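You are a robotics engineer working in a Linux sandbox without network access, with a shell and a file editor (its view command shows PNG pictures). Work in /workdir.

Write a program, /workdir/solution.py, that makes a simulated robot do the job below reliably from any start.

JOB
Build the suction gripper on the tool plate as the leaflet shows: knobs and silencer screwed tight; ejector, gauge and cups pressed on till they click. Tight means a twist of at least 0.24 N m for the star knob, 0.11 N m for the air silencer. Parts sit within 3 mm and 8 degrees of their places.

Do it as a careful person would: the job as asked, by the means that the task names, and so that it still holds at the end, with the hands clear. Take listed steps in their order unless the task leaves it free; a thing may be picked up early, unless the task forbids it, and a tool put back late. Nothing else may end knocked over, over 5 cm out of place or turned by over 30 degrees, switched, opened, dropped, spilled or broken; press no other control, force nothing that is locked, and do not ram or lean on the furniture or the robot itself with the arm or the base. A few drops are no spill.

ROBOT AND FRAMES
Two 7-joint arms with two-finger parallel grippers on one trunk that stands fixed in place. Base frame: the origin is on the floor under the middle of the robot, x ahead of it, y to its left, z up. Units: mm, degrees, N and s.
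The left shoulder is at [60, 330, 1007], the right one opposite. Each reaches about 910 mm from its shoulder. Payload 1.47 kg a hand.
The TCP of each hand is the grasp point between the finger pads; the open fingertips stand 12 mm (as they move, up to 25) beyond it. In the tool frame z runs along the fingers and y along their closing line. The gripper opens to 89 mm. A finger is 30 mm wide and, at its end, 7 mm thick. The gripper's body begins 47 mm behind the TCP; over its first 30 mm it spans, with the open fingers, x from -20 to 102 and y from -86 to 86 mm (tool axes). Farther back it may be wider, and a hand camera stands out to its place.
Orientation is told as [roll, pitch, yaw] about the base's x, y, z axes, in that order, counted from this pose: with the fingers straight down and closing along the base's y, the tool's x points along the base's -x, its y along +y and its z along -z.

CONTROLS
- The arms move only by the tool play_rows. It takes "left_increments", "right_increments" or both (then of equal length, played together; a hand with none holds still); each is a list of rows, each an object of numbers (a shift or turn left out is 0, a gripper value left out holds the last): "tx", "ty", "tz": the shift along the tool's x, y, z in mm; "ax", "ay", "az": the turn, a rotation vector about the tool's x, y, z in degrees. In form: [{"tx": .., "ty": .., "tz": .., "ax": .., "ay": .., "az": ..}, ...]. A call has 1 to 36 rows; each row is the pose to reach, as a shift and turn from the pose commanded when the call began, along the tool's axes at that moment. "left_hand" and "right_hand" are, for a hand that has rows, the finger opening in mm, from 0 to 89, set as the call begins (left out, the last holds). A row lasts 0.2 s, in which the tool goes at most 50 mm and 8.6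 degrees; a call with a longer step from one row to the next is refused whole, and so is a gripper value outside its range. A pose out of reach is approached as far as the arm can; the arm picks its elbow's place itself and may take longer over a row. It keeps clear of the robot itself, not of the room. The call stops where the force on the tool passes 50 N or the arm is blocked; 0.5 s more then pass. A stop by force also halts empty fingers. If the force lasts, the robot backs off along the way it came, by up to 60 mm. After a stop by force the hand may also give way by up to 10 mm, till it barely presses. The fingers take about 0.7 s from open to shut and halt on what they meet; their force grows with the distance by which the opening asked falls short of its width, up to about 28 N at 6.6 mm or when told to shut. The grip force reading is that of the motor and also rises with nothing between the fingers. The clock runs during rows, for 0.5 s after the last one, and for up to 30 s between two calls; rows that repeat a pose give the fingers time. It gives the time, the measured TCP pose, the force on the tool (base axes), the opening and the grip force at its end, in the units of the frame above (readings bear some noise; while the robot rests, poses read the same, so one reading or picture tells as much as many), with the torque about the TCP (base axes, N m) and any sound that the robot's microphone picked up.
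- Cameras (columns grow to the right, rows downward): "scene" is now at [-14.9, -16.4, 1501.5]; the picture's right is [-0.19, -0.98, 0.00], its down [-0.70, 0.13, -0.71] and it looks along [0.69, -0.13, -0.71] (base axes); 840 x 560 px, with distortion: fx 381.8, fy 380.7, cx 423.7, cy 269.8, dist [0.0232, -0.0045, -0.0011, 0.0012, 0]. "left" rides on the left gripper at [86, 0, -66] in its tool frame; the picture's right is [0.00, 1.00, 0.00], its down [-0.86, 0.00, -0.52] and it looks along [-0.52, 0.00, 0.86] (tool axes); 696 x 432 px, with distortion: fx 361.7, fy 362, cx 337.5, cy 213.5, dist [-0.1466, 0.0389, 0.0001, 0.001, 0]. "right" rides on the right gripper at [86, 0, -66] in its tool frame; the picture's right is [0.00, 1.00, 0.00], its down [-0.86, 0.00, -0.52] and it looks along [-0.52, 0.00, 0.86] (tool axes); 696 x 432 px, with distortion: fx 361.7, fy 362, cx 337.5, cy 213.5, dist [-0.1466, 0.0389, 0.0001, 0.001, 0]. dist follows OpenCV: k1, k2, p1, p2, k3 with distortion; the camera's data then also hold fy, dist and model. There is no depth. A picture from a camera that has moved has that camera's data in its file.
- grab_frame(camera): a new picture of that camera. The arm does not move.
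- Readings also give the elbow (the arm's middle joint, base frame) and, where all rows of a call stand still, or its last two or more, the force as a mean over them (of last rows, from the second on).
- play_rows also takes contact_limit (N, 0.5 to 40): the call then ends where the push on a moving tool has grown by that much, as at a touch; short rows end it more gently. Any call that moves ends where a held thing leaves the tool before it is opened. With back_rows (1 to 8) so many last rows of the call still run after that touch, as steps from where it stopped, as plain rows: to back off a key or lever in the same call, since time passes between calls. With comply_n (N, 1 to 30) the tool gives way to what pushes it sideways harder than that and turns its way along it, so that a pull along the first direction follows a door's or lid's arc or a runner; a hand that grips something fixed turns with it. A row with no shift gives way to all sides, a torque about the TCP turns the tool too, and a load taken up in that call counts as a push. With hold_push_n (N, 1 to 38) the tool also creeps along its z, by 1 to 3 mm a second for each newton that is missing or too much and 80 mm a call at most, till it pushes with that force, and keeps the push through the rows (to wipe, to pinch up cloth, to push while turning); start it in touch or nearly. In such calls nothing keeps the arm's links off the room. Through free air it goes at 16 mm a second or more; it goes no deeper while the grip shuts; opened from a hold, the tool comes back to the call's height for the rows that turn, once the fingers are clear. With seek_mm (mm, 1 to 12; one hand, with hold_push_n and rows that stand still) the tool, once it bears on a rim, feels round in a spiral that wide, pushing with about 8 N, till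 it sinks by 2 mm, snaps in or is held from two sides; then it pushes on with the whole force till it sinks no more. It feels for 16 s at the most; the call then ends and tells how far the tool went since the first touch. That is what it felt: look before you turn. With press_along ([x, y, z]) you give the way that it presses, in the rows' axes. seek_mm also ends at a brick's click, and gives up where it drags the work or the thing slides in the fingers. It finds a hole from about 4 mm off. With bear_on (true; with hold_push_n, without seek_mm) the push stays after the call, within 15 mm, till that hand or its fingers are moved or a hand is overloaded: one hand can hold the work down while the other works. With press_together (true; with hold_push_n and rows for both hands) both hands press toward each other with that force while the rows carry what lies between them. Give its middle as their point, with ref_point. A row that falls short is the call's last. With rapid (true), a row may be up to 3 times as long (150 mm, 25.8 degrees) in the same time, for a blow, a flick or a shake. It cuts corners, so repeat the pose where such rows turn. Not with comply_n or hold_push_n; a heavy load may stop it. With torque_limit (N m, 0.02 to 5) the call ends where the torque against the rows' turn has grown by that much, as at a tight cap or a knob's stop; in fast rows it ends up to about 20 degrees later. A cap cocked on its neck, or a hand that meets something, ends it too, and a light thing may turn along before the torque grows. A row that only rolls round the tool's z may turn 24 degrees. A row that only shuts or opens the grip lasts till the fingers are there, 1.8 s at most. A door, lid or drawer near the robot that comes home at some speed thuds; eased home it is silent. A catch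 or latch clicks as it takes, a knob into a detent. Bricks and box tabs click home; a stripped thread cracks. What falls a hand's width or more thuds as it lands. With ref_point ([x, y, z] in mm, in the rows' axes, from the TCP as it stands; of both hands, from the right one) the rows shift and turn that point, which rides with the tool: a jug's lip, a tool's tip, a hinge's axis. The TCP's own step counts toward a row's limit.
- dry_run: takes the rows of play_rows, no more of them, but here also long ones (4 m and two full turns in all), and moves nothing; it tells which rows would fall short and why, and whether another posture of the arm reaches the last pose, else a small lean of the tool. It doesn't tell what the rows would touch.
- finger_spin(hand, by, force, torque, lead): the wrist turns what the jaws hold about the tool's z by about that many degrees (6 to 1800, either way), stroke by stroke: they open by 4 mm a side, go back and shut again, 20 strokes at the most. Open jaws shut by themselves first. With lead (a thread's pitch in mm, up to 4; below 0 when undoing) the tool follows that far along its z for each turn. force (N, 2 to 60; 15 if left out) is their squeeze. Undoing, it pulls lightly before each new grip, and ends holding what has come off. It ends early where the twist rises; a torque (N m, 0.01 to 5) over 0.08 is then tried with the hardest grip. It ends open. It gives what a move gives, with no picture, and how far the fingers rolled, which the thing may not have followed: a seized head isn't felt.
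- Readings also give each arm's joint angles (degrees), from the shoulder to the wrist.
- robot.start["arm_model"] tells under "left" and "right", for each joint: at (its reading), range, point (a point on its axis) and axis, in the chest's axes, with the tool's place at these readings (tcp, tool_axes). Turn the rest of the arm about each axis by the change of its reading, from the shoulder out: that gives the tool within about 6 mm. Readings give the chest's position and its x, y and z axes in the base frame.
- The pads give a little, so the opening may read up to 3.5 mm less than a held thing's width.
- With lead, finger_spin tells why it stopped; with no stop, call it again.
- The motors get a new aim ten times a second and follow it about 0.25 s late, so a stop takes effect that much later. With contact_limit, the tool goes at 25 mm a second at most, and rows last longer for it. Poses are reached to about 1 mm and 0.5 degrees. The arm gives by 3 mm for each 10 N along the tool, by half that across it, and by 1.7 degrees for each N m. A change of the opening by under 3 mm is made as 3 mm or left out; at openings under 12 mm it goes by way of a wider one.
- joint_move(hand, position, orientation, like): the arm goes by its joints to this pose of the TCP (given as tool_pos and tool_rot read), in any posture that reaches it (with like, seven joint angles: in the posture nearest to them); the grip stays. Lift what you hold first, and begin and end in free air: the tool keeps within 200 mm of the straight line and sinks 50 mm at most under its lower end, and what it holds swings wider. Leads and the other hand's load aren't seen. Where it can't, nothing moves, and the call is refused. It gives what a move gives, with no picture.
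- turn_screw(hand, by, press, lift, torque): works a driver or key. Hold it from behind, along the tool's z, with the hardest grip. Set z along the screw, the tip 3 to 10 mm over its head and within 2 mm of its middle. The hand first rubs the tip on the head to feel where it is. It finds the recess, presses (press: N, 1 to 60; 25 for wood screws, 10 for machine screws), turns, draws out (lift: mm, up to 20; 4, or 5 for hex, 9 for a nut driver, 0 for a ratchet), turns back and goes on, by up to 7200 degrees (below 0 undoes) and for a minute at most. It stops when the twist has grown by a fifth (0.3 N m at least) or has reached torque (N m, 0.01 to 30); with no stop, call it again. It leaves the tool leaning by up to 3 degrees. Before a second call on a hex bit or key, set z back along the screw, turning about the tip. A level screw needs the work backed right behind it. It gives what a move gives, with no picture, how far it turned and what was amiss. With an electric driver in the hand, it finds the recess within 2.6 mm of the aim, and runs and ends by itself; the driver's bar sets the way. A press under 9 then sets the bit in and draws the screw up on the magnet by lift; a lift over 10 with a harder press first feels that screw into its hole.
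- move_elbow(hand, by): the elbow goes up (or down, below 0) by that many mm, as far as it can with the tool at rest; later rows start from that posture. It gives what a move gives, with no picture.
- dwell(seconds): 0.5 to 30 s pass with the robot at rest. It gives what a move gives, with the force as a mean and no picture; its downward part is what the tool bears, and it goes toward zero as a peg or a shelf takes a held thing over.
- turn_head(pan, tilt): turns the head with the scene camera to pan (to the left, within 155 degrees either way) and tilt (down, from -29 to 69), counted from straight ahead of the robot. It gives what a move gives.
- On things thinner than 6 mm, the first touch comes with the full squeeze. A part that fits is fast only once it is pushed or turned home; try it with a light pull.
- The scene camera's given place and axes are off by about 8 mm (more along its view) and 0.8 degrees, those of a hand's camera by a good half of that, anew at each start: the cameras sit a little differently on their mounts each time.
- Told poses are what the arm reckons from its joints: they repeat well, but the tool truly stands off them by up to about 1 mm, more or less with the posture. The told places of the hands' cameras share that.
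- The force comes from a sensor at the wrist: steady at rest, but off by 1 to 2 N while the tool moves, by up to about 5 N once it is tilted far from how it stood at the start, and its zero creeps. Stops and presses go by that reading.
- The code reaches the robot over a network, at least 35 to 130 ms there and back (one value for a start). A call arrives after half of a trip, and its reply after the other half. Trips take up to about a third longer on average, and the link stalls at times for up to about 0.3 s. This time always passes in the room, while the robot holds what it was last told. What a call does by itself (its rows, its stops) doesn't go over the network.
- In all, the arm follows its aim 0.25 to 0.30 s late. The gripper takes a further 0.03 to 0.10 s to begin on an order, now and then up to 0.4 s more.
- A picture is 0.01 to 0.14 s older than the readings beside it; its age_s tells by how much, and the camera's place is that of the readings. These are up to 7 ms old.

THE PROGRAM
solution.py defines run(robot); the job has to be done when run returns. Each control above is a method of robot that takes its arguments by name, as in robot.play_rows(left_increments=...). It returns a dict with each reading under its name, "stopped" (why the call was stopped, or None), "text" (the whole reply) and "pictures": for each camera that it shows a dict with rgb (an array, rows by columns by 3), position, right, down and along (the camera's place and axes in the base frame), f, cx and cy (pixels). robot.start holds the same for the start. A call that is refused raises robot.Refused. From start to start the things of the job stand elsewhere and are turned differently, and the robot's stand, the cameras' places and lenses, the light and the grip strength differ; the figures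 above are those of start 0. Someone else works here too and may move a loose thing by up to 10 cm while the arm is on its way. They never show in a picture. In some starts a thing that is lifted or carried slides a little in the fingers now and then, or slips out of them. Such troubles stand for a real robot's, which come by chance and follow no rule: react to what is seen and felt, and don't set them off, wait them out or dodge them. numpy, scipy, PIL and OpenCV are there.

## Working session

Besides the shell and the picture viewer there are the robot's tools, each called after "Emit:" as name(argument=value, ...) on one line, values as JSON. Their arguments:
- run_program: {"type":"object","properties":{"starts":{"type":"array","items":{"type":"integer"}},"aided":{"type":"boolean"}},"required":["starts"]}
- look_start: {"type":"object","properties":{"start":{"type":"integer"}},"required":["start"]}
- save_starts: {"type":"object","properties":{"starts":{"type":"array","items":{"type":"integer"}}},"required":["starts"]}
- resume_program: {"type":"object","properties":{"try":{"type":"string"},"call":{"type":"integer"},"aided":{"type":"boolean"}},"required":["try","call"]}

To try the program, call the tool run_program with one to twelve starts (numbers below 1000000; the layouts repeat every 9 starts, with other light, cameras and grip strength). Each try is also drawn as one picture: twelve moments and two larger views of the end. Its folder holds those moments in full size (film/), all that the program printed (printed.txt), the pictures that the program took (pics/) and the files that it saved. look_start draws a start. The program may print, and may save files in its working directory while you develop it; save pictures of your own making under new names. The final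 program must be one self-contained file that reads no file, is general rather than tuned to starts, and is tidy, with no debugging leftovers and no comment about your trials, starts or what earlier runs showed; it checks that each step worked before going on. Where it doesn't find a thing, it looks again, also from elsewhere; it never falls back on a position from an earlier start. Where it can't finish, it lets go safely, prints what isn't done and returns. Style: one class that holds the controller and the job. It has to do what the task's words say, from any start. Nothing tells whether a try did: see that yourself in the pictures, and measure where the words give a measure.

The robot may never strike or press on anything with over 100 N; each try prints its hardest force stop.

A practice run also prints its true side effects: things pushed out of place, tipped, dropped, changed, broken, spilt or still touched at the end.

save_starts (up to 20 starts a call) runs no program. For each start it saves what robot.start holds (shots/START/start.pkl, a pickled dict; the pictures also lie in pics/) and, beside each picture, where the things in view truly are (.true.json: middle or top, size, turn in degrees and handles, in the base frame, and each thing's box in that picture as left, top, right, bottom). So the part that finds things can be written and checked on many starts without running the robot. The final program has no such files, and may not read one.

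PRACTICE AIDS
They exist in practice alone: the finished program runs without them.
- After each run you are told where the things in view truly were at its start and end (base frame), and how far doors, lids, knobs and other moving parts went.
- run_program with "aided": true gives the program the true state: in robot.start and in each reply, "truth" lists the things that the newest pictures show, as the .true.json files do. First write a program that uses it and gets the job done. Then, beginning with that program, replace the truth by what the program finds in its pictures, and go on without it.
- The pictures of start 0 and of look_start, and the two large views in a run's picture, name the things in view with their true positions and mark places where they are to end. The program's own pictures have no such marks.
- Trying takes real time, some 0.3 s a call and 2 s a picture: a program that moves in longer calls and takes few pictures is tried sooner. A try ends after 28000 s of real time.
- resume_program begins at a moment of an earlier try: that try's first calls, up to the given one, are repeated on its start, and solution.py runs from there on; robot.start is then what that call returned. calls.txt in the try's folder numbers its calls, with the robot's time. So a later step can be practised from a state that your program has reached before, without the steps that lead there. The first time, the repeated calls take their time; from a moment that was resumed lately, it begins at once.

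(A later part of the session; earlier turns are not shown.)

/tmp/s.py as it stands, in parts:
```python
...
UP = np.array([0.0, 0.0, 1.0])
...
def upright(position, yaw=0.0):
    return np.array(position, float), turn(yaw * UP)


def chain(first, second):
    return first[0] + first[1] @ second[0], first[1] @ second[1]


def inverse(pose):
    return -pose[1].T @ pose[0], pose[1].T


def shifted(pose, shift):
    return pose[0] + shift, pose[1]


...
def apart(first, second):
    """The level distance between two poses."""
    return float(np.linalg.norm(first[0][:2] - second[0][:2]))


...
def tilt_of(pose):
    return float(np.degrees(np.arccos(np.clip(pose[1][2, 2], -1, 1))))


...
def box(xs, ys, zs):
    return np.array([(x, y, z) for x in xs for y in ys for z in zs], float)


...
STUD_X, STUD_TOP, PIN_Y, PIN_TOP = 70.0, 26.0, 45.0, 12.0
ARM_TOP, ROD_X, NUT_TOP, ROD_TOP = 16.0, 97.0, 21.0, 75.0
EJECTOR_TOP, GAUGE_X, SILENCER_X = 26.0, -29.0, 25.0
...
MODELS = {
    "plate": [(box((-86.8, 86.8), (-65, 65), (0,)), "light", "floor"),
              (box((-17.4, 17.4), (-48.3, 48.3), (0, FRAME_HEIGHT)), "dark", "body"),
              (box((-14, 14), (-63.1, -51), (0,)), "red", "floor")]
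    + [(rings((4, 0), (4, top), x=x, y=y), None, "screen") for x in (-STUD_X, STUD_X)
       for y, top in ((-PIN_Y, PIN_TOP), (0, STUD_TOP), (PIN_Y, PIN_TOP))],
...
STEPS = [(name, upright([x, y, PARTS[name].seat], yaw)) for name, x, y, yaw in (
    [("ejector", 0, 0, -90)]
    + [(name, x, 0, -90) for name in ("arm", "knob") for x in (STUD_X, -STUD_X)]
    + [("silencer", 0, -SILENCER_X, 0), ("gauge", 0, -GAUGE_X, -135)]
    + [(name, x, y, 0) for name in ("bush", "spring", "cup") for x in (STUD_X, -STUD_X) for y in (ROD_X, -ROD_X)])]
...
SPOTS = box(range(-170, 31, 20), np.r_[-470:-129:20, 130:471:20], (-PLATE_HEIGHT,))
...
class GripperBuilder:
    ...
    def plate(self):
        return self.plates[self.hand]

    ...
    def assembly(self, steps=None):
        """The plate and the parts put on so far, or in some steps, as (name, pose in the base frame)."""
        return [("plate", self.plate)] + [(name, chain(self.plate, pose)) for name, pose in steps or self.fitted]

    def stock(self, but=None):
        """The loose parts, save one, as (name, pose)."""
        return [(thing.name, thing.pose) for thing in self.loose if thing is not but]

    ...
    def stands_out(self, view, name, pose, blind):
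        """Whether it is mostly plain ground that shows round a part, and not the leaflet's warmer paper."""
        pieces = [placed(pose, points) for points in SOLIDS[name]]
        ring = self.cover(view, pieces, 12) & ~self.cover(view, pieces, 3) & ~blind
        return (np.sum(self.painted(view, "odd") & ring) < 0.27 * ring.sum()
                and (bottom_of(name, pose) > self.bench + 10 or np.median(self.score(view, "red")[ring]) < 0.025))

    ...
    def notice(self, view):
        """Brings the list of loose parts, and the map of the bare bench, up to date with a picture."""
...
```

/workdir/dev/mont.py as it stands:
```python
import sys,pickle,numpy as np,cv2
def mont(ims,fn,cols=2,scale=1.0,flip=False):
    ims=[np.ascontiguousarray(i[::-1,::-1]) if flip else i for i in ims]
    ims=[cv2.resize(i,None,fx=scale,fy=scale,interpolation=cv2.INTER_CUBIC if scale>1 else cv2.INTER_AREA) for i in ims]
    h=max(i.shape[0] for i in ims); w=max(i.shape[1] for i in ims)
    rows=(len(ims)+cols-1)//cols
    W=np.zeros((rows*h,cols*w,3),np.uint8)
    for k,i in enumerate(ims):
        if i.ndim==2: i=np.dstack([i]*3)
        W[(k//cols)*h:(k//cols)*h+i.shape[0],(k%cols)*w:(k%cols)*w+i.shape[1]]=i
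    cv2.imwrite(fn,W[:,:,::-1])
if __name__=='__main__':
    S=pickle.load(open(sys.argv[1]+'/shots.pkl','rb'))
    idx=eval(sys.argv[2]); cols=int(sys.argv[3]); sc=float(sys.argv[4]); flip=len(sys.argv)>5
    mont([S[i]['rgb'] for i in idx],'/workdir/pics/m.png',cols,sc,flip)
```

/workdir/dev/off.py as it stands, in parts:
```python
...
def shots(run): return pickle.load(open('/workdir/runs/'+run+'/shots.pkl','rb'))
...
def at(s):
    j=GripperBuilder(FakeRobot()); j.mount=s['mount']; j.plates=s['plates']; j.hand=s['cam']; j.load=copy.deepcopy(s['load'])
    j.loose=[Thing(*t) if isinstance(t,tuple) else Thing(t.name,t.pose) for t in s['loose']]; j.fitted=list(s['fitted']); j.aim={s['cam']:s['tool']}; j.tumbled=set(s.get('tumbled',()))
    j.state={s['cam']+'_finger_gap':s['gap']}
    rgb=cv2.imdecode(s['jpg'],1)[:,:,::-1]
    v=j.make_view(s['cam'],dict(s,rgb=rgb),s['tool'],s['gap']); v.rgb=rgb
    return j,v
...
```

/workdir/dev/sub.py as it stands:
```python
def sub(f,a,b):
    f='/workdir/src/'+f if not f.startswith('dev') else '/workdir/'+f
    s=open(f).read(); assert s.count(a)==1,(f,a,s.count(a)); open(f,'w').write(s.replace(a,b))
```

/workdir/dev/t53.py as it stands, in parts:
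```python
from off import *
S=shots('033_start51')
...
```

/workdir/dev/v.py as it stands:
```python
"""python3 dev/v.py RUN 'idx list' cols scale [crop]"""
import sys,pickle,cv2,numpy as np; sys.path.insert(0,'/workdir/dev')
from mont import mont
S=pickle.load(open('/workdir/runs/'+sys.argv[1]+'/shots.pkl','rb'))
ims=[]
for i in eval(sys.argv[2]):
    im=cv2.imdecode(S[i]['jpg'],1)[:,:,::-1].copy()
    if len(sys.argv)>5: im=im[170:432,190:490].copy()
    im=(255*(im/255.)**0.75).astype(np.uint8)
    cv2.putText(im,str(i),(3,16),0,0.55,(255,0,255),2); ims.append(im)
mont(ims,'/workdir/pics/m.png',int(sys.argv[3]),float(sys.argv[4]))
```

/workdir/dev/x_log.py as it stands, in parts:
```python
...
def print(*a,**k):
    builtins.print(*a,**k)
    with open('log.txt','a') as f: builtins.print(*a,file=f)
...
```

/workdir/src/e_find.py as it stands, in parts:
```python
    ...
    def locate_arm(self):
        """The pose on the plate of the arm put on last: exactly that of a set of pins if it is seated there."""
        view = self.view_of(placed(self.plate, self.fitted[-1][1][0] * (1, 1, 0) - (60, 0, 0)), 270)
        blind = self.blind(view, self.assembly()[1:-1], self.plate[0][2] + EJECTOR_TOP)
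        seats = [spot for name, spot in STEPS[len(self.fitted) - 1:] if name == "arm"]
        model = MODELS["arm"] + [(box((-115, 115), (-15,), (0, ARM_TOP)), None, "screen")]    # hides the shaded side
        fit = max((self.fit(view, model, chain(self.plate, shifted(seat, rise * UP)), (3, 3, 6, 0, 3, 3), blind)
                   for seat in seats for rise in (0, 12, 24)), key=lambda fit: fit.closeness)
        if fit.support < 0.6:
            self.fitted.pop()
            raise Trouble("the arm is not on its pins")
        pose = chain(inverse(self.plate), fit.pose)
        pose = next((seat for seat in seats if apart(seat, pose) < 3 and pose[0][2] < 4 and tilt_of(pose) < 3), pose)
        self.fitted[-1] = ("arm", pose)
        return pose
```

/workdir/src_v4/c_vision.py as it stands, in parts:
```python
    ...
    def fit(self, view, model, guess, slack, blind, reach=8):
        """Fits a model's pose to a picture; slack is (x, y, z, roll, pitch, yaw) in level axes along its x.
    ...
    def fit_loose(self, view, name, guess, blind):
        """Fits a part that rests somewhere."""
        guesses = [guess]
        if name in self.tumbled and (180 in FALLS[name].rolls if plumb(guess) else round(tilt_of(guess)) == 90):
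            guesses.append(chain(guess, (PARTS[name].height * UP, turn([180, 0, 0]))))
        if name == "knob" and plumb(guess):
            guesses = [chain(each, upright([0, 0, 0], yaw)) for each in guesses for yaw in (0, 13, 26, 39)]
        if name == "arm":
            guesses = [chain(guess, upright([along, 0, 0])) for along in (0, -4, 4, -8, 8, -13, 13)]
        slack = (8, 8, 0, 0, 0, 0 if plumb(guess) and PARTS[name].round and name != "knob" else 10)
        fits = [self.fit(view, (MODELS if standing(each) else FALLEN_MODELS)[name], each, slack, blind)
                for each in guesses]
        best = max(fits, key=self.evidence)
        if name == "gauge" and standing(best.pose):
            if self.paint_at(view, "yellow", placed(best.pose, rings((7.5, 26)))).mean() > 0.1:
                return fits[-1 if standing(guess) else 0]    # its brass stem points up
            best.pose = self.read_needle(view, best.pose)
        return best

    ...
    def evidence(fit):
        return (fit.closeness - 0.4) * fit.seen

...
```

View /workdir/pics/m.png

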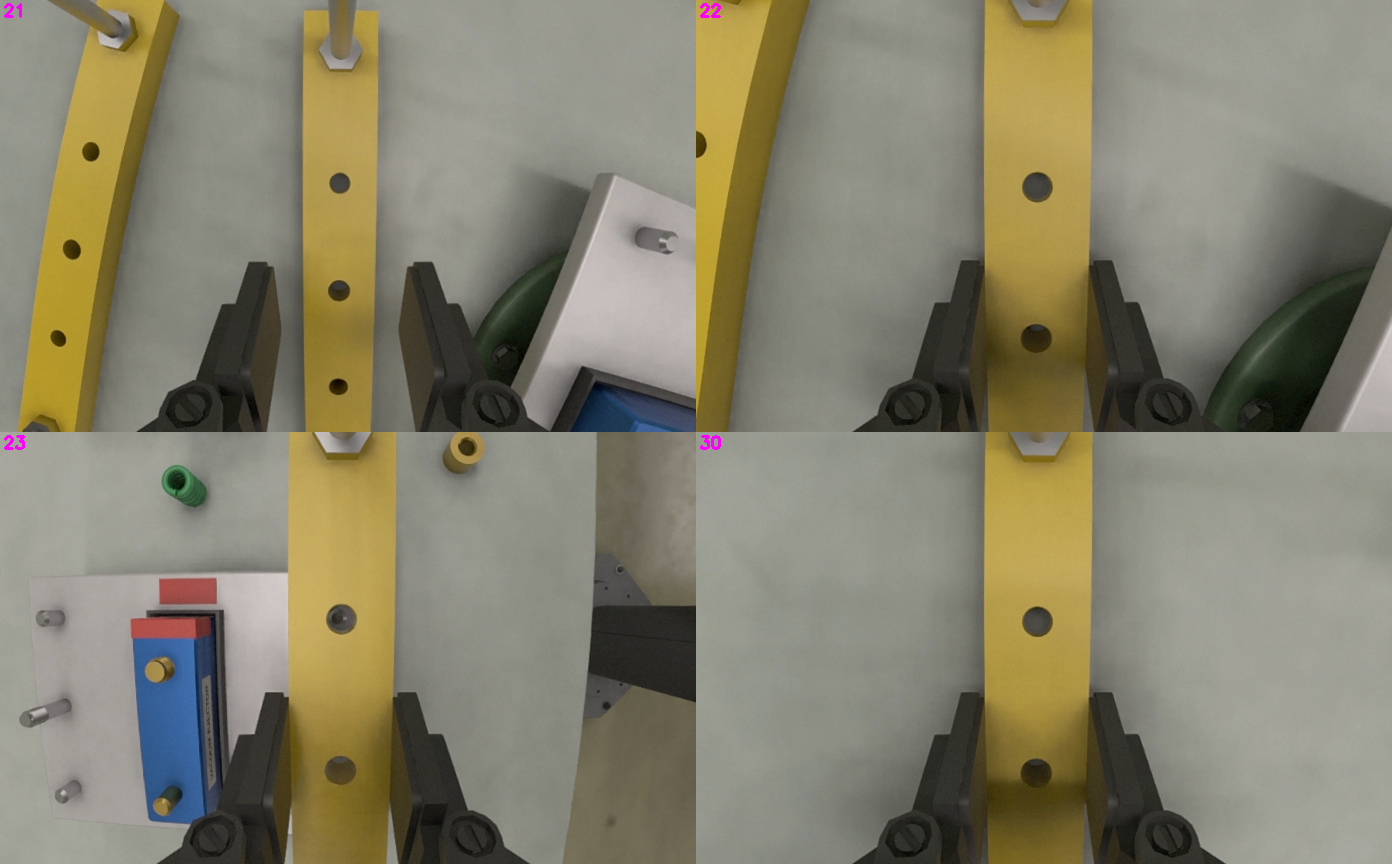

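```bash
cd /workdir/dev; python3 - <<'E'
from sub import sub
sub('c_vision.py','''        if name == "arm":
            guesses = [chain(guess, upright([along, 0, 0])) for along in (0, -4, 4, -8, 8, -13, 13)]
''','''        if name == "arm":    # its long edges fit however far it is slid along them
            guesses = [chain(guess, upright([along, 0, 0])) for along in sorted(range(-105, 106, 7), key=abs)]
''')
sub('e_find.py','''        fit = max((self.fit(view, model, chain(self.plate, shifted(seat, rise * UP)), (3, 3, 6, 0, 3, 3), blind)
                   for seat in seats for rise in (0, 12, 24)), key=lambda fit: fit.closeness)
''','''        fit = max((self.fit(view, model, chain(self.plate, shifted(seat, (0, aside, rise))), (3, 3, 6, 0, 3, 3), blind)
                   for seat, aside, rise in product(seats, (0, PIN_Y, -PIN_Y), (0, 12, 24))), key=self.evidence)
''')
E
cat > t54.py <<'E'
from off import *
A=pickle.load(open('/tmp/arms.pkl','rb')) if os.path.exists('/tmp/arms.pkl') else []
S=shots('033_start51')
A=[('51',i,s) for i,s in enumerate(S) if s['by']=='view_of' and s['fitted'] and s['fitted'][-1][0]=='arm']+A
print(len(A))
for run,i,s in A:
    j,v=at(s)
    blind = j.blind(v, j.assembly()[1:-1], j.plate[0][2] + EJECTOR_TOP)
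    seats = [spot for name, spot in STEPS[len(j.fitted) - 1:] if name == "arm"]
    model=MODELS['arm']+[(box((-115,115),(-15,),(0,ARM_TOP)),None,'screen')]
    F=[(aside,j.fit(v, model, chain(j.plate, shifted(seat, (0, aside, rise))), (3, 3, 6, 0, 3, 3), blind)) for seat, aside, rise in product(seats, (0, PIN_Y, -PIN_Y), (0, 12, 24))]
    a=max((f for k,f in F if k==0),key=lambda f:f.closeness); b=max((f for k,f in F),key=j.evidence); c=max((f for k,f in F if k),key=j.evidence)
    pa,pb=[chain(inverse(j.plate),f.pose) for f in (a,b)]
    if np.linalg.norm(pa[0]-pb[0])>0.7 or j.evidence(c)>0.7*j.evidence(b) or run=='51': print(run,i,pa[0],'%.2f'%a.support,pb[0],'%.2f tilt %.1f'%(b.support,tilt_of(pb)),'ev %.0f %.0f'%(j.evidence(b),j.evidence(c)))
E
sed -i 's/^from off import \*/from off import *\nimport os/' t54.py; time python3 t54.py
```

```text
208
51 27 [-67.58   1.87   2.53] 0.69 [-69.74  44.34   5.37] 0.96 tilt 4.2 ev 76 76
51 30 [-70.39  -1.1   11.36] 0.70 [-69.68  43.77   5.68] 0.96 tilt 4.2 ev 78 78
51 33 [-67.42   1.83   1.77] 0.68 [-69.75  44.33   5.26] 0.96 tilt 4.1 ev 76 76
51 36 [-68.27   1.5    3.75] 0.70 [-69.81  43.92   5.2 ] 0.96 tilt 4.1 ev 77 77
51 39 [-67.19   1.87   1.83] 0.68 [-69.57  44.31   5.53] 0.95 tilt 4.0 ev 77 77
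51 42 [-70.53  -0.84  11.73] 0.69 [-69.57  44.22   5.4 ] 0.96 tilt 4.1 ev 76 76
025_start1 47 [-71.04   0.1    0.24] 0.81 [-71.04   0.1    0.24] 0.81 tilt 0.3 ev 33 26
real	1m2.387s
user	1m2.433s
sys	0m0.147s
```

```bash
cd /workdir/dev; nproc; cat > t55.py <<'E'
from off import *
from multiprocessing import Pool
def one(run):
    S=shots(run); out=[]; n=0
    for i,s in enumerate(S[:-1]):
        if s['by'] not in('survey','handle','pick_up') or s['cam']!='left' or sum(f[0]=='arm' for f in s['fitted'])==2: continue
        j,v=at(s); j.bare=np.zeros(len(SPOTS),bool); j.notice(v); n+=1
        new=[p for a,p in j.stock() if a=='arm']; old=[p for a,p in S[i+1]['loose'] if a=='arm']
        if S[i+1]['load'] and S[i+1]['load'].name=='arm': continue
        if len(new)!=len(old) or any(min(apart(p,q) for q in old)>1.5 for p in new): out.append((run,i,s['by'],[p[0].round(1) for p in new],[p[0].round(1) for p in old]))
    return n,out
if __name__=='__main__':
    runs=[f.split('/')[-1] for f in sorted(glob.glob('/workdir/runs/03[0123]_start*'))]
    with Pool(4) as P:
        N=0
        for n,out in P.imap(one,runs):
            N+=n
            for o in out: print(*o)
    print(N)
E
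time python3 t55.py
```

```text
2
030_start18 14 survey [array([749.7, 244.6, 740.4])] [array([672.9, 122.3, 740.4]), array([749.7, 244.6, 740.4])]
031_start33 14 survey [array([638.4, 131.4, 738.9]), array([731.6, 219.4, 738.9])] [array([731.6, 219.3, 738.9])]
033_start51 13 survey [array([638.2, 131.7, 740.7]), array([731.7, 218.8, 740.7])] [array([682.6, 123.8, 740.7]), array([731.6, 218.8, 740.7])]
033_start51 14 survey [array([638.1, 131.1, 740.7]), array([731.3, 218.3, 740.7])] [array([682.3, 123.3, 740.7]), array([731.3, 218.2, 740.7])]
033_start51 15 survey [array([638. , 131.1, 740.7]), array([731.6, 218.2, 740.7])] [array([682.2, 123.3, 740.7]), array([731.6, 218.2, 740.7])]
033_start51 23 handle [array([638.4, 131.2, 740.7]), array([731.5, 218.3, 740.7])] [array([682.6, 123.4, 740.7]), array([731.5, 218.3, 740.7])]
595
real	4m46.845s
user	9m24.664s
sys	0m0.831s
```

```bash
cd /workdir/dev; cat > t56.py <<'E'
from off import *
S=shots('030_start18')
for i in (13,14,15):
    j,v=at(S[i]); print(i,[(n,p[0].round()) for n,p in j.stock() if n=='arm'])
    ff=j.fit_loose
    def g(view,name,guess,blind):
        r=ff(view,name,guess,blind)
        if name=='arm': print('  ',guess[0],'->',r.pose[0],'%.2f %d'%(r.support,r.seen),j.stands_out(view,name,r.pose,blind))
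        return r
    j.fit_loose=g; j.notice(v); print([(n,p[0].round()) for n,p in j.stock() if n=='arm'])
E
python3 t56.py; grep -n notice ../runs/030_start18/log.txt | head -8 | cut -c1-250
```

```text
13 []
4:  17    27   notice #6 0.2s +cup[ 719 -363] +cup[ 739 -247] +spring[ 657 -264] +spring[ 749 -296] missing 
5:  20    30   notice #7 0.3s +cup[ 587 -253] +cup[ 700 -154] +bush[ 530 -299] +bush[ 550 -355] +bush[ 551 -176] +bush[ 611 -165] +spring[ 530 -225] +spring[ 612 -102] missing 
7:  38    53   notice #14 0.4s +gauge[810 389] +silencer[896 300] +arm[673 122] +arm[750 245] missing {'ejector': 1, 'knob': 2}
8:  41    56   notice #15 0.5s +knob[531 306] +knob[544 389] +ejector[711 352] missing {}
26: 108   148   notice #23 0.2s +cup[ 541 -469] missing {}
136: 695  1270   notice #78 0.0s +spring[ 690 -300] -spring[ 748 -296] missing {}Traceback (most recent call last):
  File "/workdir/dev/t56.py", line 10, in <module>
    j.fit_loose=g; j.notice(v); print([(n,p[0].round()) for n,p in j.stock() if n=='arm'])
                   ~~~~~~~~^^^
  File "<string>", line 1259, in notice
  File "<string>", line 368, in assembly
  File "<string>", line 356, in plate
KeyError: 'left'
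```

```bash
cd /workdir/dev; sed -i 's/for i in (13,14,15)/for i in (14,15)/' t56.py; python3 t56.py; cd ..; python3 dev/v.py 030_start18 "[14,15]" 2 1
```

```text
14 []
   [749.35 244.54 740.36] -> [749.71 244.58 740.36] 0.97 217 True
[('arm', array([750., 245., 740.]))]
15 [('arm', array([673., 122., 740.])), ('arm', array([750., 245., 740.]))]
   [672.91 122.32 740.36] -> [673.59 123.23 740.36] 0.99 165 True
   [749.73 244.59 740.36] -> [749.59 245.34 740.36] 1.00 216 True
[('arm', array([674., 123., 740.])), ('arm', array([750., 245., 740.]))]
```

View /workdir/pics/m.png

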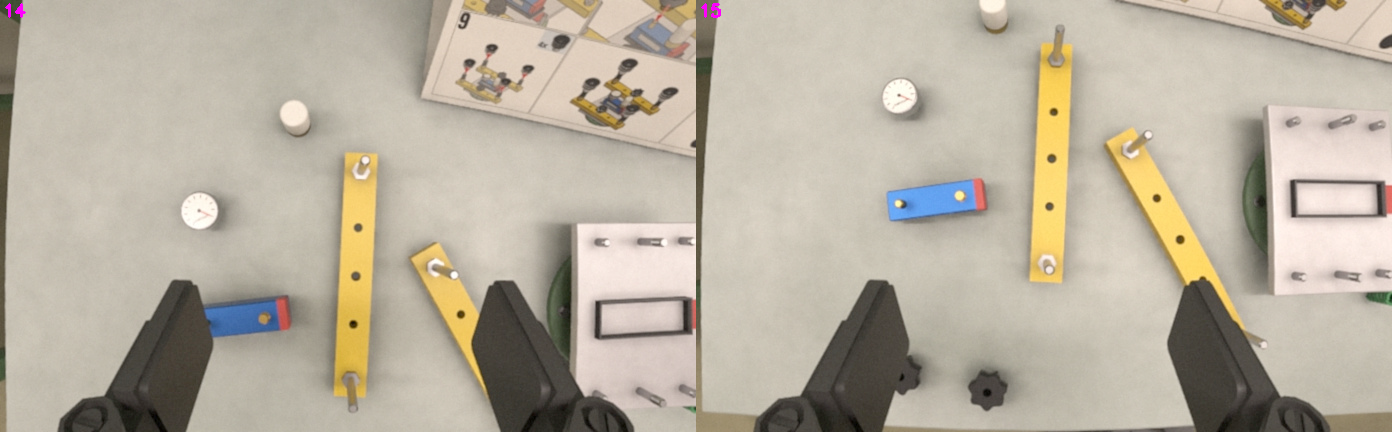

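```bash
cd /workdir; sh dev/mk.sh full; cat dev/mk.sh; cat dev/full.py
```

```text
unused globals ['PIN_TOP', '_', 'lobe', 'skeleton']
cd /workdir; cat src/[a-z]_*.py > /tmp/s.py; python3 dev/lint.py /tmp/s.py
if [ "$1" = clean ]; then cp /tmp/s.py solution.py; else cat src/[a-y]_*.py dev/x_log.py dev/$1.py > solution.py; fi
def run(robot):
    j=X(robot)
    try:
        j.work(); j.log('END real %.0f cpu %.0f'%(time.time()-j.t0,time.process_time()))
    except Exception: print(traceback.format_exc())
    finally: j.save()
```

Emit:
run_program(starts=[51,61,62,63,64,65,66,67,68,69,70,71])

```text
start 51: the program ran to its end; ended at 1623 s after 934 calls; force stops 0; side effects: none; picture: runs/034_start51/film.png
truly, at the start (base frame, mm): cup arm middle [638.0, 132.0, 778.0], turned -10.0 degrees; guide bush middle [599.0, -76.0, 748.0], turned 63.0 degrees; coil spring middle [531.0, -65.0, 753.0], turned 50.0 degrees; guide bush middle [653.0, -142.0, 748.0], turned 79.0 degrees; coil spring middle [549.0, -166.0, 753.0], turned 88.0 degrees; cup arm middle [731.0, 219.0, 778.0], turned 1.0 degrees; guide bush middle [584.0, -204.0, 748.0], turned 116.0 degrees; coil spring middle [702.0, -203.0, 753.0], turned 84.0 degrees; guide bush middle [539.0, -372.0, 748.0], turned 72.0 degrees; coil spring middle [555.0, -278.0, 753.0], turned 118.0 degrees; star knob middle [533.0, 296.0, 751.0], turned 118.0 degrees; suction cup middle [715.0, -147.0, 760.0], turned 103.0 degrees; suction cup middle [701.0, -258.0, 760.0], turned 90.0 degrees; star knob middle [716.0, 285.0, 751.0], turned 77.0 degrees; suction cup middle [804.0, -239.0, 760.0], turned 107.0 degrees; suction cup middle [743.0, -343.0, 760.0], turned 70.0 degrees
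truly, at the end (base frame, mm): cup arm middle [780.0, -20.0, 823.0], turned -90.0 degrees; guide bush middle [640.0, 77.0, 814.0], turned 103.0 degrees; coil spring middle [781.0, 77.0, 835.0], turned 49.0 degrees; guide bush middle [640.0, -117.0, 814.0], turned 8.0 degrees; coil spring middle [780.0, -117.0, 835.0], turned 89.0 degrees; cup arm middle [640.0, -20.0, 823.0], turned -90.0 degrees; guide bush middle [780.0, -117.0, 814.0], turned 105.0 degrees; coil spring middle [640.0, -116.0, 835.0], turned 24.0 degrees; guide bush middle [780.0, 77.0, 814.0], turned 111.0 degrees; coil spring middle [640.0, 78.0, 835.0], turned 127.0 degrees; star knob middle [640.0, -20.0, 812.0], turned 101.0 degrees; suction cup middle [640.0, -117.0, 868.0], turned 32.0 degrees; suction cup middle [780.0, -117.0, 868.0], turned 100.0 degrees; star knob middle [780.0, -20.0, 812.0], turned 55.0 degrees; suction cup middle [781.0, 77.0, 868.0], turned 128.0 degrees; suction cup middle [640.0, 77.0, 868.0], turned 100.0 degrees
The suction gripper is built.

start 61: the program ran to its end; ended at 1574 s after 919 calls; force stops 0; side effects: none; picture: runs/034_start61/film.png
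truly, at the start (base frame, mm): cup arm middle [719.0, 122.0, 778.0], turned 18.0 degrees; guide bush middle [638.0, -168.0, 748.0], turned 74.0 degrees; coil spring middle [725.0, -136.0, 753.0], turned 92.0 degrees; guide bush middle [570.0, -157.0, 748.0], turned 74.0 degrees; coil spring middle [602.0, -255.0, 753.0], turned 76.0 degrees; cup arm middle [696.0, 241.0, 778.0], turned 2.0 degrees; guide bush middle [525.0, -281.0, 748.0], turned 100.0 degrees; coil spring middle [575.0, -205.0, 753.0], turned 118.0 degrees; guide bush middle [561.0, -352.0, 748.0], turned 80.0 degrees; coil spring middle [568.0, -310.0, 753.0], turned 59.0 degrees; star knob middle [598.0, 329.0, 751.0], turned 74.0 degrees; suction cup middle [705.0, -203.0, 760.0], turned 91.0 degrees; suction cup middle [687.0, -273.0, 760.0], turned 80.0 degrees; star knob middle [584.0, 390.0, 751.0], turned 106.0 degrees; suction cup middle [773.0, -221.0, 760.0], turned 92.0 degrees; suction cup middle [701.0, -368.0, 760.0], turned 116.0 degrees
truly, at the end (base frame, mm): cup arm middle [780.0, -19.0, 823.0], turned -90.0 degrees; guide bush middle [640.0, -117.0, 814.0], turned 44.0 degrees; coil spring middle [639.0, -116.0, 835.0], turned 52.0 degrees; guide bush middle [780.0, 78.0, 814.0], turned 84.0 degrees; coil spring middle [779.0, 78.0, 835.0], turned 96.0 degrees; cup arm middle [640.0, -20.0, 823.0], turned -90.0 degrees; guide bush middle [781.0, -116.0, 814.0], turned 110.0 degrees; coil spring middle [640.0, 78.0, 835.0], turned 137.0 degrees; guide bush middle [640.0, 77.0, 814.0], turned 110.0 degrees; coil spring middle [781.0, -116.0, 835.0], turned 69.0 degrees; star knob middle [640.0, -20.0, 812.0], turned 47.0 degrees; suction cup middle [639.0, -117.0, 868.0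], turned 91.0 degrees; suction cup middle [640.0, 77.0, 868.0], turned 120.0 degrees; star knob middle [780.0, -20.0, 812.0], turned 78.0 degrees; suction cup middle [780.0, 78.0, 868.0], turned 111.0 degrees; suction cup middle [781.0, -116.0, 868.0], turned 137.0 degrees
The suction gripper is built.

start 62: the program ran to its end; ended at 1569 s after 944 calls; force stops 0; side effects: none; picture: runs/034_start62/film.png
truly, at the start (base frame, mm): cup arm middle [686.0, 136.0, 778.0], turned 16.0 degrees; guide bush middle [543.0, -136.0, 748.0], turned 80.0 degrees; coil spring middle [643.0, -145.0, 753.0], turned 80.0 degrees; guide bush middle [558.0, -273.0, 748.0], turned 108.0 degrees; coil spring middle [522.0, -223.0, 753.0], turned 57.0 degrees; cup arm middle [701.0, 243.0, 778.0], turned 2.0 degrees; guide bush middle [520.0, -269.0, 748.0], turned 82.0 degrees; coil spring middle [648.0, -326.0, 753.0], turned 86.0 degrees; guide bush middle [686.0, -364.0, 748.0], turned 101.0 degrees; coil spring middle [564.0, -337.0, 753.0], turned 75.0 degrees; star knob middle [525.0, 259.0, 751.0], turned 69.0 degrees; suction cup middle [744.0, -144.0, 760.0], turned 82.0 degrees; suction cup middle [584.0, -196.0, 760.0], turned 78.0 degrees; star knob middle [580.0, 396.0, 751.0], turned 84.0 degrees; suction cup middle [690.0, -251.0, 760.0], turned 108.0 degrees; suction cup middle [785.0, -309.0, 760.0], turned 56.0 degrees
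truly, at the end (base frame, mm): cup arm middle [780.0, -20.0, 823.0], turned -90.0 degrees; guide bush middle [779.0, 78.0, 814.0], turned 90.0 degrees; coil spring middle [641.0, -117.0, 835.0], turned 21.0 degrees; guide bush middle [781.0, -117.0, 814.0], turned 119.0 degrees; coil spring middle [640.0, 77.0, 835.0], turned 77.0 degrees; cup arm middle [640.0, -20.0, 823.0], turned -90.0 degrees; guide bush middle [640.0, 77.0, 814.0], turned 113.0 degrees; coil spring middle [780.0, 77.0, 835.0], turned 116.0 degrees; guide bush middle [641.0, -117.0, 814.0], turned 140.0 degrees; coil spring middle [781.0, -116.0, 835.0], turned 85.0 degrees; star knob middle [640.0, -20.0, 812.0], turned 50.0 degrees; suction cup middle [640.0, 77.0, 868.0], turned 101.0 degrees; suction cup middle [640.0, -117.0, 868.0], turned 89.0 degrees; star knob middle [780.0, -20.0, 812.0], turned 51.0 degrees; suction cup middle [781.0, -117.0, 868.0], turned 119.0 degrees; suction cup middle [779.0, 77.0, 868.0], turned 86.0 degrees
The suction gripper is built.

start 63: the program ran to its end; ended at 1715 s after 986 calls; force stops 0; side effects: none; picture: runs/034_start63/film.png
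truly, at the start (base frame, mm): cup arm middle [673.0, 124.0, 778.0], turned 30.0 degrees; guide bush middle [611.0, -167.0, 748.0], turned 86.0 degrees; coil spring middle [611.0, -103.0, 753.0], turned 106.0 degrees; guide bush middle [550.0, -179.0, 748.0], turned 103.0 degrees; coil spring middle [529.0, -226.0, 753.0], turned 95.0 degrees; cup arm middle [750.0, 245.0, 778.0], turned -3.0 degrees; guide bush middle [530.0, -301.0, 748.0], turned 67.0 degrees; coil spring middle [656.0, -265.0, 753.0], turned 64.0 degrees; guide bush middle [550.0, -356.0, 748.0], turned 119.0 degrees; coil spring middle [749.0, -297.0, 753.0], turned 79.0 degrees; star knob middle [532.0, 306.0, 751.0], turned 61.0 degrees; suction cup middle [739.0, -249.0, 760.0], turned 88.0 degrees; suction cup middle [587.0, -254.0, 760.0], turned 85.0 degrees; star knob middle [544.0, 388.0, 751.0], turned 120.0 degrees; suction cup middle [700.0, -155.0, 760.0], turned 113.0 degrees; suction cup middle [719.0, -365.0, 760.0], turned 117.0 degrees
truly, at the end (base frame, mm): cup arm middle [780.0, -20.0, 823.0], turned -90.0 degrees; guide bush middle [639.0, -117.0, 814.0], turned 56.0 degrees; coil spring middle [781.0, 78.0, 835.0], turned 86.0 degrees; guide bush middle [640.0, 77.0, 814.0], turned 151.0 degrees; coil spring middle [780.0, -116.0, 835.0], turned 115.0 degrees; cup arm middle [640.0, -20.0, 823.0], turned -90.0 degrees; guide bush middle [780.0, -116.0, 814.0], turned 68.0 degrees; coil spring middle [640.0, 77.0, 835.0], turned 94.0 degrees; guide bush middle [781.0, 78.0, 814.0], turned 148.0 degrees; coil spring middle [640.0, -117.0, 835.0], turned 19.0 degrees; star knob middle [640.0, -20.0, 812.0], turned 46.0 degrees; suction cup middle [641.0, 77.0, 868.0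], turned 118.0 degrees; suction cup middle [781.0, 77.0, 868.0], turned 105.0 degrees; star knob middle [780.0, -20.0, 812.0], turned 82.0 degrees; suction cup middle [639.0, -117.0, 868.0], turned 63.0 degrees; suction cup middle [780.0, -117.0, 868.0], turned 137.0 degrees
Trouble: the silencer did not click home.
The suction gripper is built.

start 64: the program ran to its end; ended at 1499 s after 916 calls; force stops 0; side effects: none; picture: runs/034_start64/film.png
truly, at the start (base frame, mm): cup arm middle [674.0, 128.0, 778.0], turned -29.0 degrees; guide bush middle [638.0, -148.0, 748.0], turned 60.0 degrees; coil spring middle [638.0, -204.0, 753.0], turned 57.0 degrees; guide bush middle [525.0, -154.0, 748.0], turned 55.0 degrees; coil spring middle [629.0, -289.0, 753.0], turned 124.0 degrees; cup arm middle [791.0, 247.0, 778.0], turned -3.0 degrees; guide bush middle [555.0, -216.0, 748.0], turned 66.0 degrees; coil spring middle [582.0, -286.0, 753.0], turned 59.0 degrees; guide bush middle [673.0, -405.0, 748.0], turned 111.0 degrees; coil spring middle [649.0, -334.0, 753.0], turned 53.0 degrees; star knob middle [578.0, 243.0, 751.0], turned 89.0 degrees; suction cup middle [717.0, -162.0, 760.0], turned 63.0 degrees; suction cup middle [735.0, -250.0, 760.0], turned 101.0 degrees; star knob middle [568.0, 319.0, 751.0], turned 109.0 degrees; suction cup middle [800.0, -220.0, 760.0], turned 90.0 degrees; suction cup middle [734.0, -355.0, 760.0], turned 100.0 degrees
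truly, at the end (base frame, mm): cup arm middle [780.0, -20.0, 823.0], turned -90.0 degrees; guide bush middle [641.0, -117.0, 814.0], turned 0.0 degrees; coil spring middle [779.0, 78.0, 835.0], turned 77.0 degrees; guide bush middle [779.0, 77.0, 814.0], turned 66.0 degrees; coil spring middle [781.0, -117.0, 835.0], turned 145.0 degrees; cup arm middle [640.0, -20.0, 823.0], turned -90.0 degrees; guide bush middle [781.0, -117.0, 814.0], turned 77.0 degrees; coil spring middle [641.0, -116.0, 835.0], turned 79.0 degrees; guide bush middle [640.0, 77.0, 814.0], turned 161.0 degrees; coil spring middle [640.0, 78.0, 835.0], turned 82.0 degrees; star knob middle [780.0, -20.0, 812.0], turned 80.0 degrees; suction cup middle [640.0, -117.0, 868.0], turned 23.0 degrees; suction cup middle [640.0, 77.0, 868.0], turned 131.0 degrees; star knob middle [640.0, -20.0, 812.0], turned 72.0 degrees; suction cup middle [779.0, 77.0, 868.0], turned 109.0 degrees; suction cup middle [781.0, -117.0, 868.0], turned 121.0 degrees
The suction gripper is built.

start 65: the program ran to its end; ended at 1613 s after 954 calls; force stops 0; side effects: none; picture: runs/034_start65/film.png
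truly, at the start (base frame, mm): cup arm middle [671.0, 156.0, 778.0], turned 14.0 degrees; guide bush middle [527.0, -222.0, 748.0], turned 58.0 degrees; coil spring middle [693.0, -228.0, 753.0], turned 82.0 degrees; guide bush middle [694.0, -169.0, 748.0], turned 74.0 degrees; coil spring middle [623.0, -261.0, 753.0], turned 111.0 degrees; cup arm middle [666.0, 237.0, 778.0], turned 2.0 degrees; guide bush middle [571.0, -281.0, 748.0], turned 111.0 degrees; coil spring middle [522.0, -304.0, 753.0], turned 69.0 degrees; guide bush middle [578.0, -388.0, 748.0], turned 58.0 degrees; coil spring middle [753.0, -376.0, 753.0], turned 102.0 degrees; star knob middle [626.0, 320.0, 751.0], turned 74.0 degrees; suction cup middle [591.0, -127.0, 760.0], turned 127.0 degrees; suction cup middle [730.0, -290.0, 760.0], turned 100.0 degrees; star knob middle [542.0, 355.0, 751.0], turned 79.0 degrees; suction cup middle [780.0, -210.0, 760.0], turned 112.0 degrees; suction cup middle [824.0, -325.0, 760.0], turned 72.0 degrees
truly, at the end (base frame, mm): cup arm middle [780.0, -20.0, 823.0], turned -90.0 degrees; guide bush middle [780.0, 77.0, 814.0], turned 78.0 degrees; coil spring middle [780.0, 78.0, 835.0], turned 102.0 degrees; guide bush middle [641.0, -117.0, 814.0], turned -139.0 degrees; coil spring middle [640.0, 77.0, 835.0], turned 130.0 degrees; cup arm middle [640.0, -20.0, 823.0], turned -90.0 degrees; guide bush middle [640.0, 77.0, 814.0], turned 142.0 degrees; coil spring middle [781.0, -117.0, 835.0], turned 89.0 degrees; guide bush middle [781.0, -117.0, 814.0], turned 69.0 degrees; coil spring middle [640.0, -117.0, 835.0], turned 123.0 degrees; star knob middle [640.0, -20.0, 812.0], turned 44.0 degrees; suction cup middle [640.0, 77.0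, 868.0], turned 147.0 degrees; suction cup middle [780.0, -117.0, 868.0], turned 120.0 degrees; star knob middle [780.0, -20.0, 812.0], turned 55.0 degrees; suction cup middle [640.0, -117.0, 868.0], turned 73.0 degrees; suction cup middle [780.0, 77.0, 868.0], turned 103.0 degrees
Trouble: a part slipped out of the fingers.
Trouble: a part slipped out of the fingers.
The suction gripper is built.

start 66: the program ran to its end; ended at 1658 s after 1018 calls; force stops 0; side effects: none; picture: runs/034_start66/film.png
truly, at the start (base frame, mm): cup arm middle [702.0, 125.0, 778.0], turned 12.0 degrees; guide bush middle [535.0, -188.0, 748.0], turned 98.0 degrees; coil spring middle [676.0, -184.0, 753.0], turned 75.0 degrees; guide bush middle [588.0, -189.0, 748.0], turned 64.0 degrees; coil spring middle [532.0, -236.0, 753.0], turned 113.0 degrees; cup arm middle [736.0, 249.0, 778.0], turned 9.0 degrees; guide bush middle [513.0, -282.0, 748.0], turned 71.0 degrees; coil spring middle [564.0, -301.0, 753.0], turned 117.0 degrees; guide bush middle [678.0, -453.0, 748.0], turned 68.0 degrees; coil spring middle [519.0, -382.0, 753.0], turned 54.0 degrees; star knob middle [544.0, 235.0, 751.0], turned 56.0 degrees; suction cup middle [735.0, -236.0, 760.0], turned 92.0 degrees; suction cup middle [704.0, -334.0, 760.0], turned 87.0 degrees; star knob middle [564.0, 421.0, 751.0], turned 114.0 degrees; suction cup middle [738.0, -155.0, 760.0], turned 64.0 degrees; suction cup middle [787.0, -345.0, 760.0], turned 97.0 degrees
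truly, at the end (base frame, mm): cup arm middle [780.0, -19.0, 823.0], turned -90.0 degrees; guide bush middle [639.0, -116.0, 814.0], turned 107.0 degrees; coil spring middle [640.0, -116.0, 835.0], turned 65.0 degrees; guide bush middle [641.0, 78.0, 814.0], turned 89.0 degrees; coil spring middle [779.0, 78.0, 835.0], turned 134.0 degrees; cup arm middle [640.0, -20.0, 823.0], turned -90.0 degrees; guide bush middle [781.0, -116.0, 814.0], turned 81.0 degrees; coil spring middle [781.0, -116.0, 835.0], turned 137.0 degrees; guide bush middle [779.0, 78.0, 814.0], turned 108.0 degrees; coil spring middle [640.0, 78.0, 835.0], turned 95.0 degrees; star knob middle [640.0, -20.0, 812.0], turned 49.0 degrees; suction cup middle [639.0, -117.0, 868.0], turned 102.0 degrees; suction cup middle [779.0, 78.0, 868.0], turned 117.0 degrees; star knob middle [780.0, -20.0, 812.0], turned 79.0 degrees; suction cup middle [641.0, 77.0, 868.0], turned 74.0 degrees; suction cup middle [781.0, -116.0, 868.0], turned 118.0 degrees
Trouble: the silencer has shifted in the fingers.
The suction gripper is built.

start 67: the program ran to its end; ended at 1567 s after 932 calls; force stops 0; side effects: none; picture: runs/034_start67/film.png
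truly, at the start (base frame, mm): cup arm middle [732.0, 144.0, 778.0], turned -4.0 degrees; guide bush middle [625.0, -95.0, 748.0], turned 120.0 degrees; coil spring middle [621.0, -211.0, 753.0], turned 121.0 degrees; guide bush middle [593.0, -146.0, 748.0], turned 100.0 degrees; coil spring middle [555.0, -143.0, 753.0], turned 67.0 degrees; cup arm middle [828.0, 246.0, 778.0], turned 5.0 degrees; guide bush middle [512.0, -328.0, 748.0], turned 95.0 degrees; coil spring middle [648.0, -318.0, 753.0], turned 74.0 degrees; guide bush middle [597.0, -285.0, 748.0], turned 106.0 degrees; coil spring middle [599.0, -352.0, 753.0], turned 65.0 degrees; star knob middle [594.0, 269.0, 751.0], turned 121.0 degrees; suction cup middle [698.0, -154.0, 760.0], turned 94.0 degrees; suction cup middle [697.0, -255.0, 760.0], turned 80.0 degrees; star knob middle [521.0, 332.0, 751.0], turned 87.0 degrees; suction cup middle [786.0, -200.0, 760.0], turned 91.0 degrees; suction cup middle [740.0, -358.0, 760.0], turned 77.0 degrees
truly, at the end (base frame, mm): cup arm middle [780.0, -20.0, 823.0], turned -90.0 degrees; guide bush middle [780.0, -116.0, 814.0], turned 99.0 degrees; coil spring middle [640.0, 78.0, 835.0], turned 130.0 degrees; guide bush middle [640.0, -116.0, 814.0], turned 120.0 degrees; coil spring middle [780.0, 78.0, 835.0], turned 77.0 degrees; cup arm middle [640.0, -19.0, 823.0], turned -90.0 degrees; guide bush middle [780.0, 78.0, 814.0], turned 125.0 degrees; coil spring middle [780.0, -116.0, 835.0], turned 94.0 degrees; guide bush middle [640.0, 78.0, 814.0], turned 146.0 degrees; coil spring middle [640.0, -117.0, 835.0], turned 84.0 degrees; star knob middle [780.0, -20.0, 812.0], turned 112.0 degrees; suction cup middle [640.0, -116.0,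 868.0], turned 43.0 degrees; suction cup middle [780.0, -117.0, 868.0], turned 90.0 degrees; star knob middle [640.0, -20.0, 812.0], turned 47.0 degrees; suction cup middle [640.0, 78.0, 868.0], turned 72.0 degrees; suction cup middle [780.0, 77.0, 868.0], turned 107.0 degrees
The suction gripper is built.

start 68: the program ran to its end; ended at 1704 s after 1036 calls; force stops 0; side effects: none; picture: runs/034_start68/film.png
truly, at the start (base frame, mm): cup arm middle [674.0, 141.0, 778.0], turned 17.0 degrees; guide bush middle [585.0, -191.0, 748.0], turned 103.0 degrees; coil spring middle [563.0, -114.0, 753.0], turned 82.0 degrees; guide bush middle [573.0, -273.0, 748.0], turned 56.0 degrees; coil spring middle [743.0, -263.0, 753.0], turned 54.0 degrees; cup arm middle [681.0, 245.0, 778.0], turned -4.0 degrees; guide bush middle [530.0, -284.0, 748.0], turned 58.0 degrees; coil spring middle [629.0, -267.0, 753.0], turned 100.0 degrees; guide bush middle [571.0, -378.0, 748.0], turned 96.0 degrees; coil spring middle [631.0, -429.0, 753.0], turned 93.0 degrees; star knob middle [544.0, 335.0, 751.0], turned 95.0 degrees; suction cup middle [712.0, -161.0, 760.0], turned 108.0 degrees; suction cup middle [690.0, -347.0, 760.0], turned 93.0 degrees; star knob middle [576.0, 396.0, 751.0], turned 74.0 degrees; suction cup middle [817.0, -121.0, 760.0], turned 107.0 degrees; suction cup middle [765.0, -359.0, 760.0], turned 61.0 degrees
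truly, at the end (base frame, mm): cup arm middle [780.0, -20.0, 823.0], turned -90.0 degrees; guide bush middle [641.0, -117.0, 814.0], turned 113.0 degrees; coil spring middle [781.0, -117.0, 835.0], turned 71.0 degrees; guide bush middle [781.0, 77.0, 814.0], turned 75.0 degrees; coil spring middle [641.0, -117.0, 835.0], turned 64.0 degrees; cup arm middle [640.0, -20.0, 823.0], turned -90.0 degrees; guide bush middle [640.0, 78.0, 814.0], turned 134.0 degrees; coil spring middle [639.0, 78.0, 835.0], turned 120.0 degrees; guide bush middle [780.0, -117.0, 814.0], turned 126.0 degrees; coil spring middle [780.0, 78.0, 835.0], turned 133.0 degrees; star knob middle [780.0, -20.0, 812.0], turned 83.0 degrees; suction cup middle [640.0, -117.0, 868.0], turned 68.0 degrees; suction cup middle [780.0, 77.0, 868.0], turned 127.0 degrees; star knob middle [640.0, -20.0, 812.0], turned 46.0 degrees; suction cup middle [640.0, 77.0, 868.0], turned 117.0 degrees; suction cup middle [780.0, -117.0, 868.0], turned 81.0 degrees
Trouble: a part slipped out of the fingers.
The suction gripper is built.

start 69: the program ran to its end; ended at 1579 s after 940 calls; force stops 0; side effects: none; picture: runs/034_start69/film.png
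truly, at the start (base frame, mm): cup arm middle [638.0, 132.0, 778.0], turned -10.0 degrees; guide bush middle [599.0, -76.0, 748.0], turned 63.0 degrees; coil spring middle [531.0, -65.0, 753.0], turned 50.0 degrees; guide bush middle [653.0, -142.0, 748.0], turned 79.0 degrees; coil spring middle [549.0, -166.0, 753.0], turned 88.0 degrees; cup arm middle [731.0, 219.0, 778.0], turned 1.0 degrees; guide bush middle [584.0, -204.0, 748.0], turned 116.0 degrees; coil spring middle [702.0, -203.0, 753.0], turned 84.0 degrees; guide bush middle [539.0, -372.0, 748.0], turned 72.0 degrees; coil spring middle [555.0, -278.0, 753.0], turned 118.0 degrees; star knob middle [533.0, 296.0, 751.0], turned 118.0 degrees; suction cup middle [715.0, -147.0, 760.0], turned 103.0 degrees; suction cup middle [701.0, -258.0, 760.0], turned 90.0 degrees; star knob middle [716.0, 285.0, 751.0], turned 77.0 degrees; suction cup middle [804.0, -239.0, 760.0], turned 107.0 degrees; suction cup middle [743.0, -343.0, 760.0], turned 70.0 degrees
truly, at the end (base frame, mm): cup arm middle [780.0, -20.0, 823.0], turned -90.0 degrees; guide bush middle [640.0, 77.0, 814.0], turned 93.0 degrees; coil spring middle [780.0, 78.0, 835.0], turned 50.0 degrees; guide bush middle [641.0, -117.0, 814.0], turned 0.0 degrees; coil spring middle [781.0, -117.0, 835.0], turned 79.0 degrees; cup arm middle [640.0, -20.0, 823.0], turned -90.0 degrees; guide bush middle [781.0, -117.0, 814.0], turned 106.0 degrees; coil spring middle [640.0, -117.0, 835.0], turned 104.0 degrees; guide bush middle [780.0, 77.0, 814.0], turned 103.0 degrees; coil spring middle [640.0, 78.0, 835.0], turned 137.0 degrees; star knob middle [640.0, -20.0, 812.0], turned 99.0 degrees; suction cup middle [780.0, 77.0, 868.0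], turned 123.0 degrees; suction cup middle [640.0, 77.0, 868.0], turned 120.0 degrees; star knob middle [780.0, -20.0, 812.0], turned 52.0 degrees; suction cup middle [780.0, -117.0, 868.0], turned 118.0 degrees; suction cup middle [640.0, -117.0, 868.0], turned 91.0 degrees
The suction gripper is built.

start 70: the program ran to its end; ended at 1589 s after 939 calls; force stops 0; side effects: none; picture: runs/034_start70/film.png
truly, at the start (base frame, mm): cup arm middle [719.0, 122.0, 778.0], turned 18.0 degrees; guide bush middle [638.0, -168.0, 748.0], turned 74.0 degrees; coil spring middle [725.0, -136.0, 753.0], turned 92.0 degrees; guide bush middle [570.0, -157.0, 748.0], turned 74.0 degrees; coil spring middle [602.0, -255.0, 753.0], turned 76.0 degrees; cup arm middle [696.0, 241.0, 778.0], turned 2.0 degrees; guide bush middle [525.0, -281.0, 748.0], turned 100.0 degrees; coil spring middle [575.0, -205.0, 753.0], turned 118.0 degrees; guide bush middle [561.0, -352.0, 748.0], turned 80.0 degrees; coil spring middle [568.0, -310.0, 753.0], turned 59.0 degrees; star knob middle [598.0, 329.0, 751.0], turned 74.0 degrees; suction cup middle [705.0, -203.0, 760.0], turned 91.0 degrees; suction cup middle [687.0, -273.0, 760.0], turned 80.0 degrees; star knob middle [584.0, 390.0, 751.0], turned 106.0 degrees; suction cup middle [773.0, -221.0, 760.0], turned 92.0 degrees; suction cup middle [701.0, -368.0, 760.0], turned 116.0 degrees
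truly, at the end (base frame, mm): cup arm middle [780.0, -19.0, 823.0], turned -90.0 degrees; guide bush middle [640.0, -117.0, 814.0], turned 56.0 degrees; coil spring middle [640.0, -116.0, 835.0], turned 52.0 degrees; guide bush middle [781.0, -116.0, 814.0], turned 74.0 degrees; coil spring middle [780.0, 78.0, 835.0], turned 87.0 degrees; cup arm middle [640.0, -20.0, 823.0], turned -90.0 degrees; guide bush middle [780.0, 78.0, 814.0], turned 120.0 degrees; coil spring middle [640.0, 77.0, 835.0], turned 127.0 degrees; guide bush middle [641.0, 77.0, 814.0], turned 110.0 degrees; coil spring middle [781.0, -116.0, 835.0], turned 79.0 degrees; star knob middle [640.0, -20.0, 812.0], turned 74.0 degrees; suction cup middle [640.0, -117.0, 868.0], turned 91.0 degrees; suction cup middle [640.0, 77.0, 868.0], turned 120.0 degrees; star knob middle [780.0, -20.0, 812.0], turned 78.0 degrees; suction cup middle [780.0, 78.0, 868.0], turned 111.0 degrees; suction cup middle [780.0, -116.0, 868.0], turned 136.0 degrees
Trouble: a part slipped out of the fingers.
The suction gripper is built.

start 71: the program ran to its end; ended at 1586 s after 947 calls; force stops 0; side effects: none; picture: runs/034_start71/film.png
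truly, at the start (base frame, mm): cup arm middle [686.0, 136.0, 778.0], turned 16.0 degrees; guide bush middle [543.0, -136.0, 748.0], turned 80.0 degrees; coil spring middle [643.0, -145.0, 753.0], turned 80.0 degrees; guide bush middle [558.0, -273.0, 748.0], turned 108.0 degrees; coil spring middle [522.0, -223.0, 753.0], turned 57.0 degrees; cup arm middle [701.0, 243.0, 778.0], turned 2.0 degrees; guide bush middle [520.0, -269.0, 748.0], turned 82.0 degrees; coil spring middle [648.0, -326.0, 753.0], turned 86.0 degrees; guide bush middle [686.0, -364.0, 748.0], turned 101.0 degrees; coil spring middle [564.0, -337.0, 753.0], turned 75.0 degrees; star knob middle [525.0, 259.0, 751.0], turned 69.0 degrees; suction cup middle [744.0, -144.0, 760.0], turned 82.0 degrees; suction cup middle [584.0, -196.0, 760.0], turned 78.0 degrees; star knob middle [580.0, 396.0, 751.0], turned 84.0 degrees; suction cup middle [690.0, -251.0, 760.0], turned 108.0 degrees; suction cup middle [785.0, -309.0, 760.0], turned 56.0 degrees
truly, at the end (base frame, mm): cup arm middle [780.0, -19.0, 823.0], turned -90.0 degrees; guide bush middle [780.0, 78.0, 814.0], turned 89.0 degrees; coil spring middle [640.0, -117.0, 835.0], turned 31.0 degrees; guide bush middle [640.0, 77.0, 814.0], turned 139.0 degrees; coil spring middle [640.0, 77.0, 835.0], turned 77.0 degrees; cup arm middle [640.0, -20.0, 823.0], turned -90.0 degrees; guide bush middle [640.0, -117.0, 814.0], turned 93.0 degrees; coil spring middle [781.0, 78.0, 835.0], turned 115.0 degrees; guide bush middle [781.0, -117.0, 814.0], turned 140.0 degrees; coil spring middle [781.0, -116.0, 835.0], turned 85.0 degrees; star knob middle [640.0, -20.0, 812.0], turned 46.0 degrees; suction cup middle [640.0, 77.0, 868.0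], turned 112.0 degrees; suction cup middle [640.0, -117.0, 868.0], turned 89.0 degrees; star knob middle [780.0, -20.0, 812.0], turned 52.0 degrees; suction cup middle [780.0, -116.0, 868.0], turned 119.0 degrees; suction cup middle [780.0, 78.0, 868.0], turned 86.0 degrees
The suction gripper is built.
```

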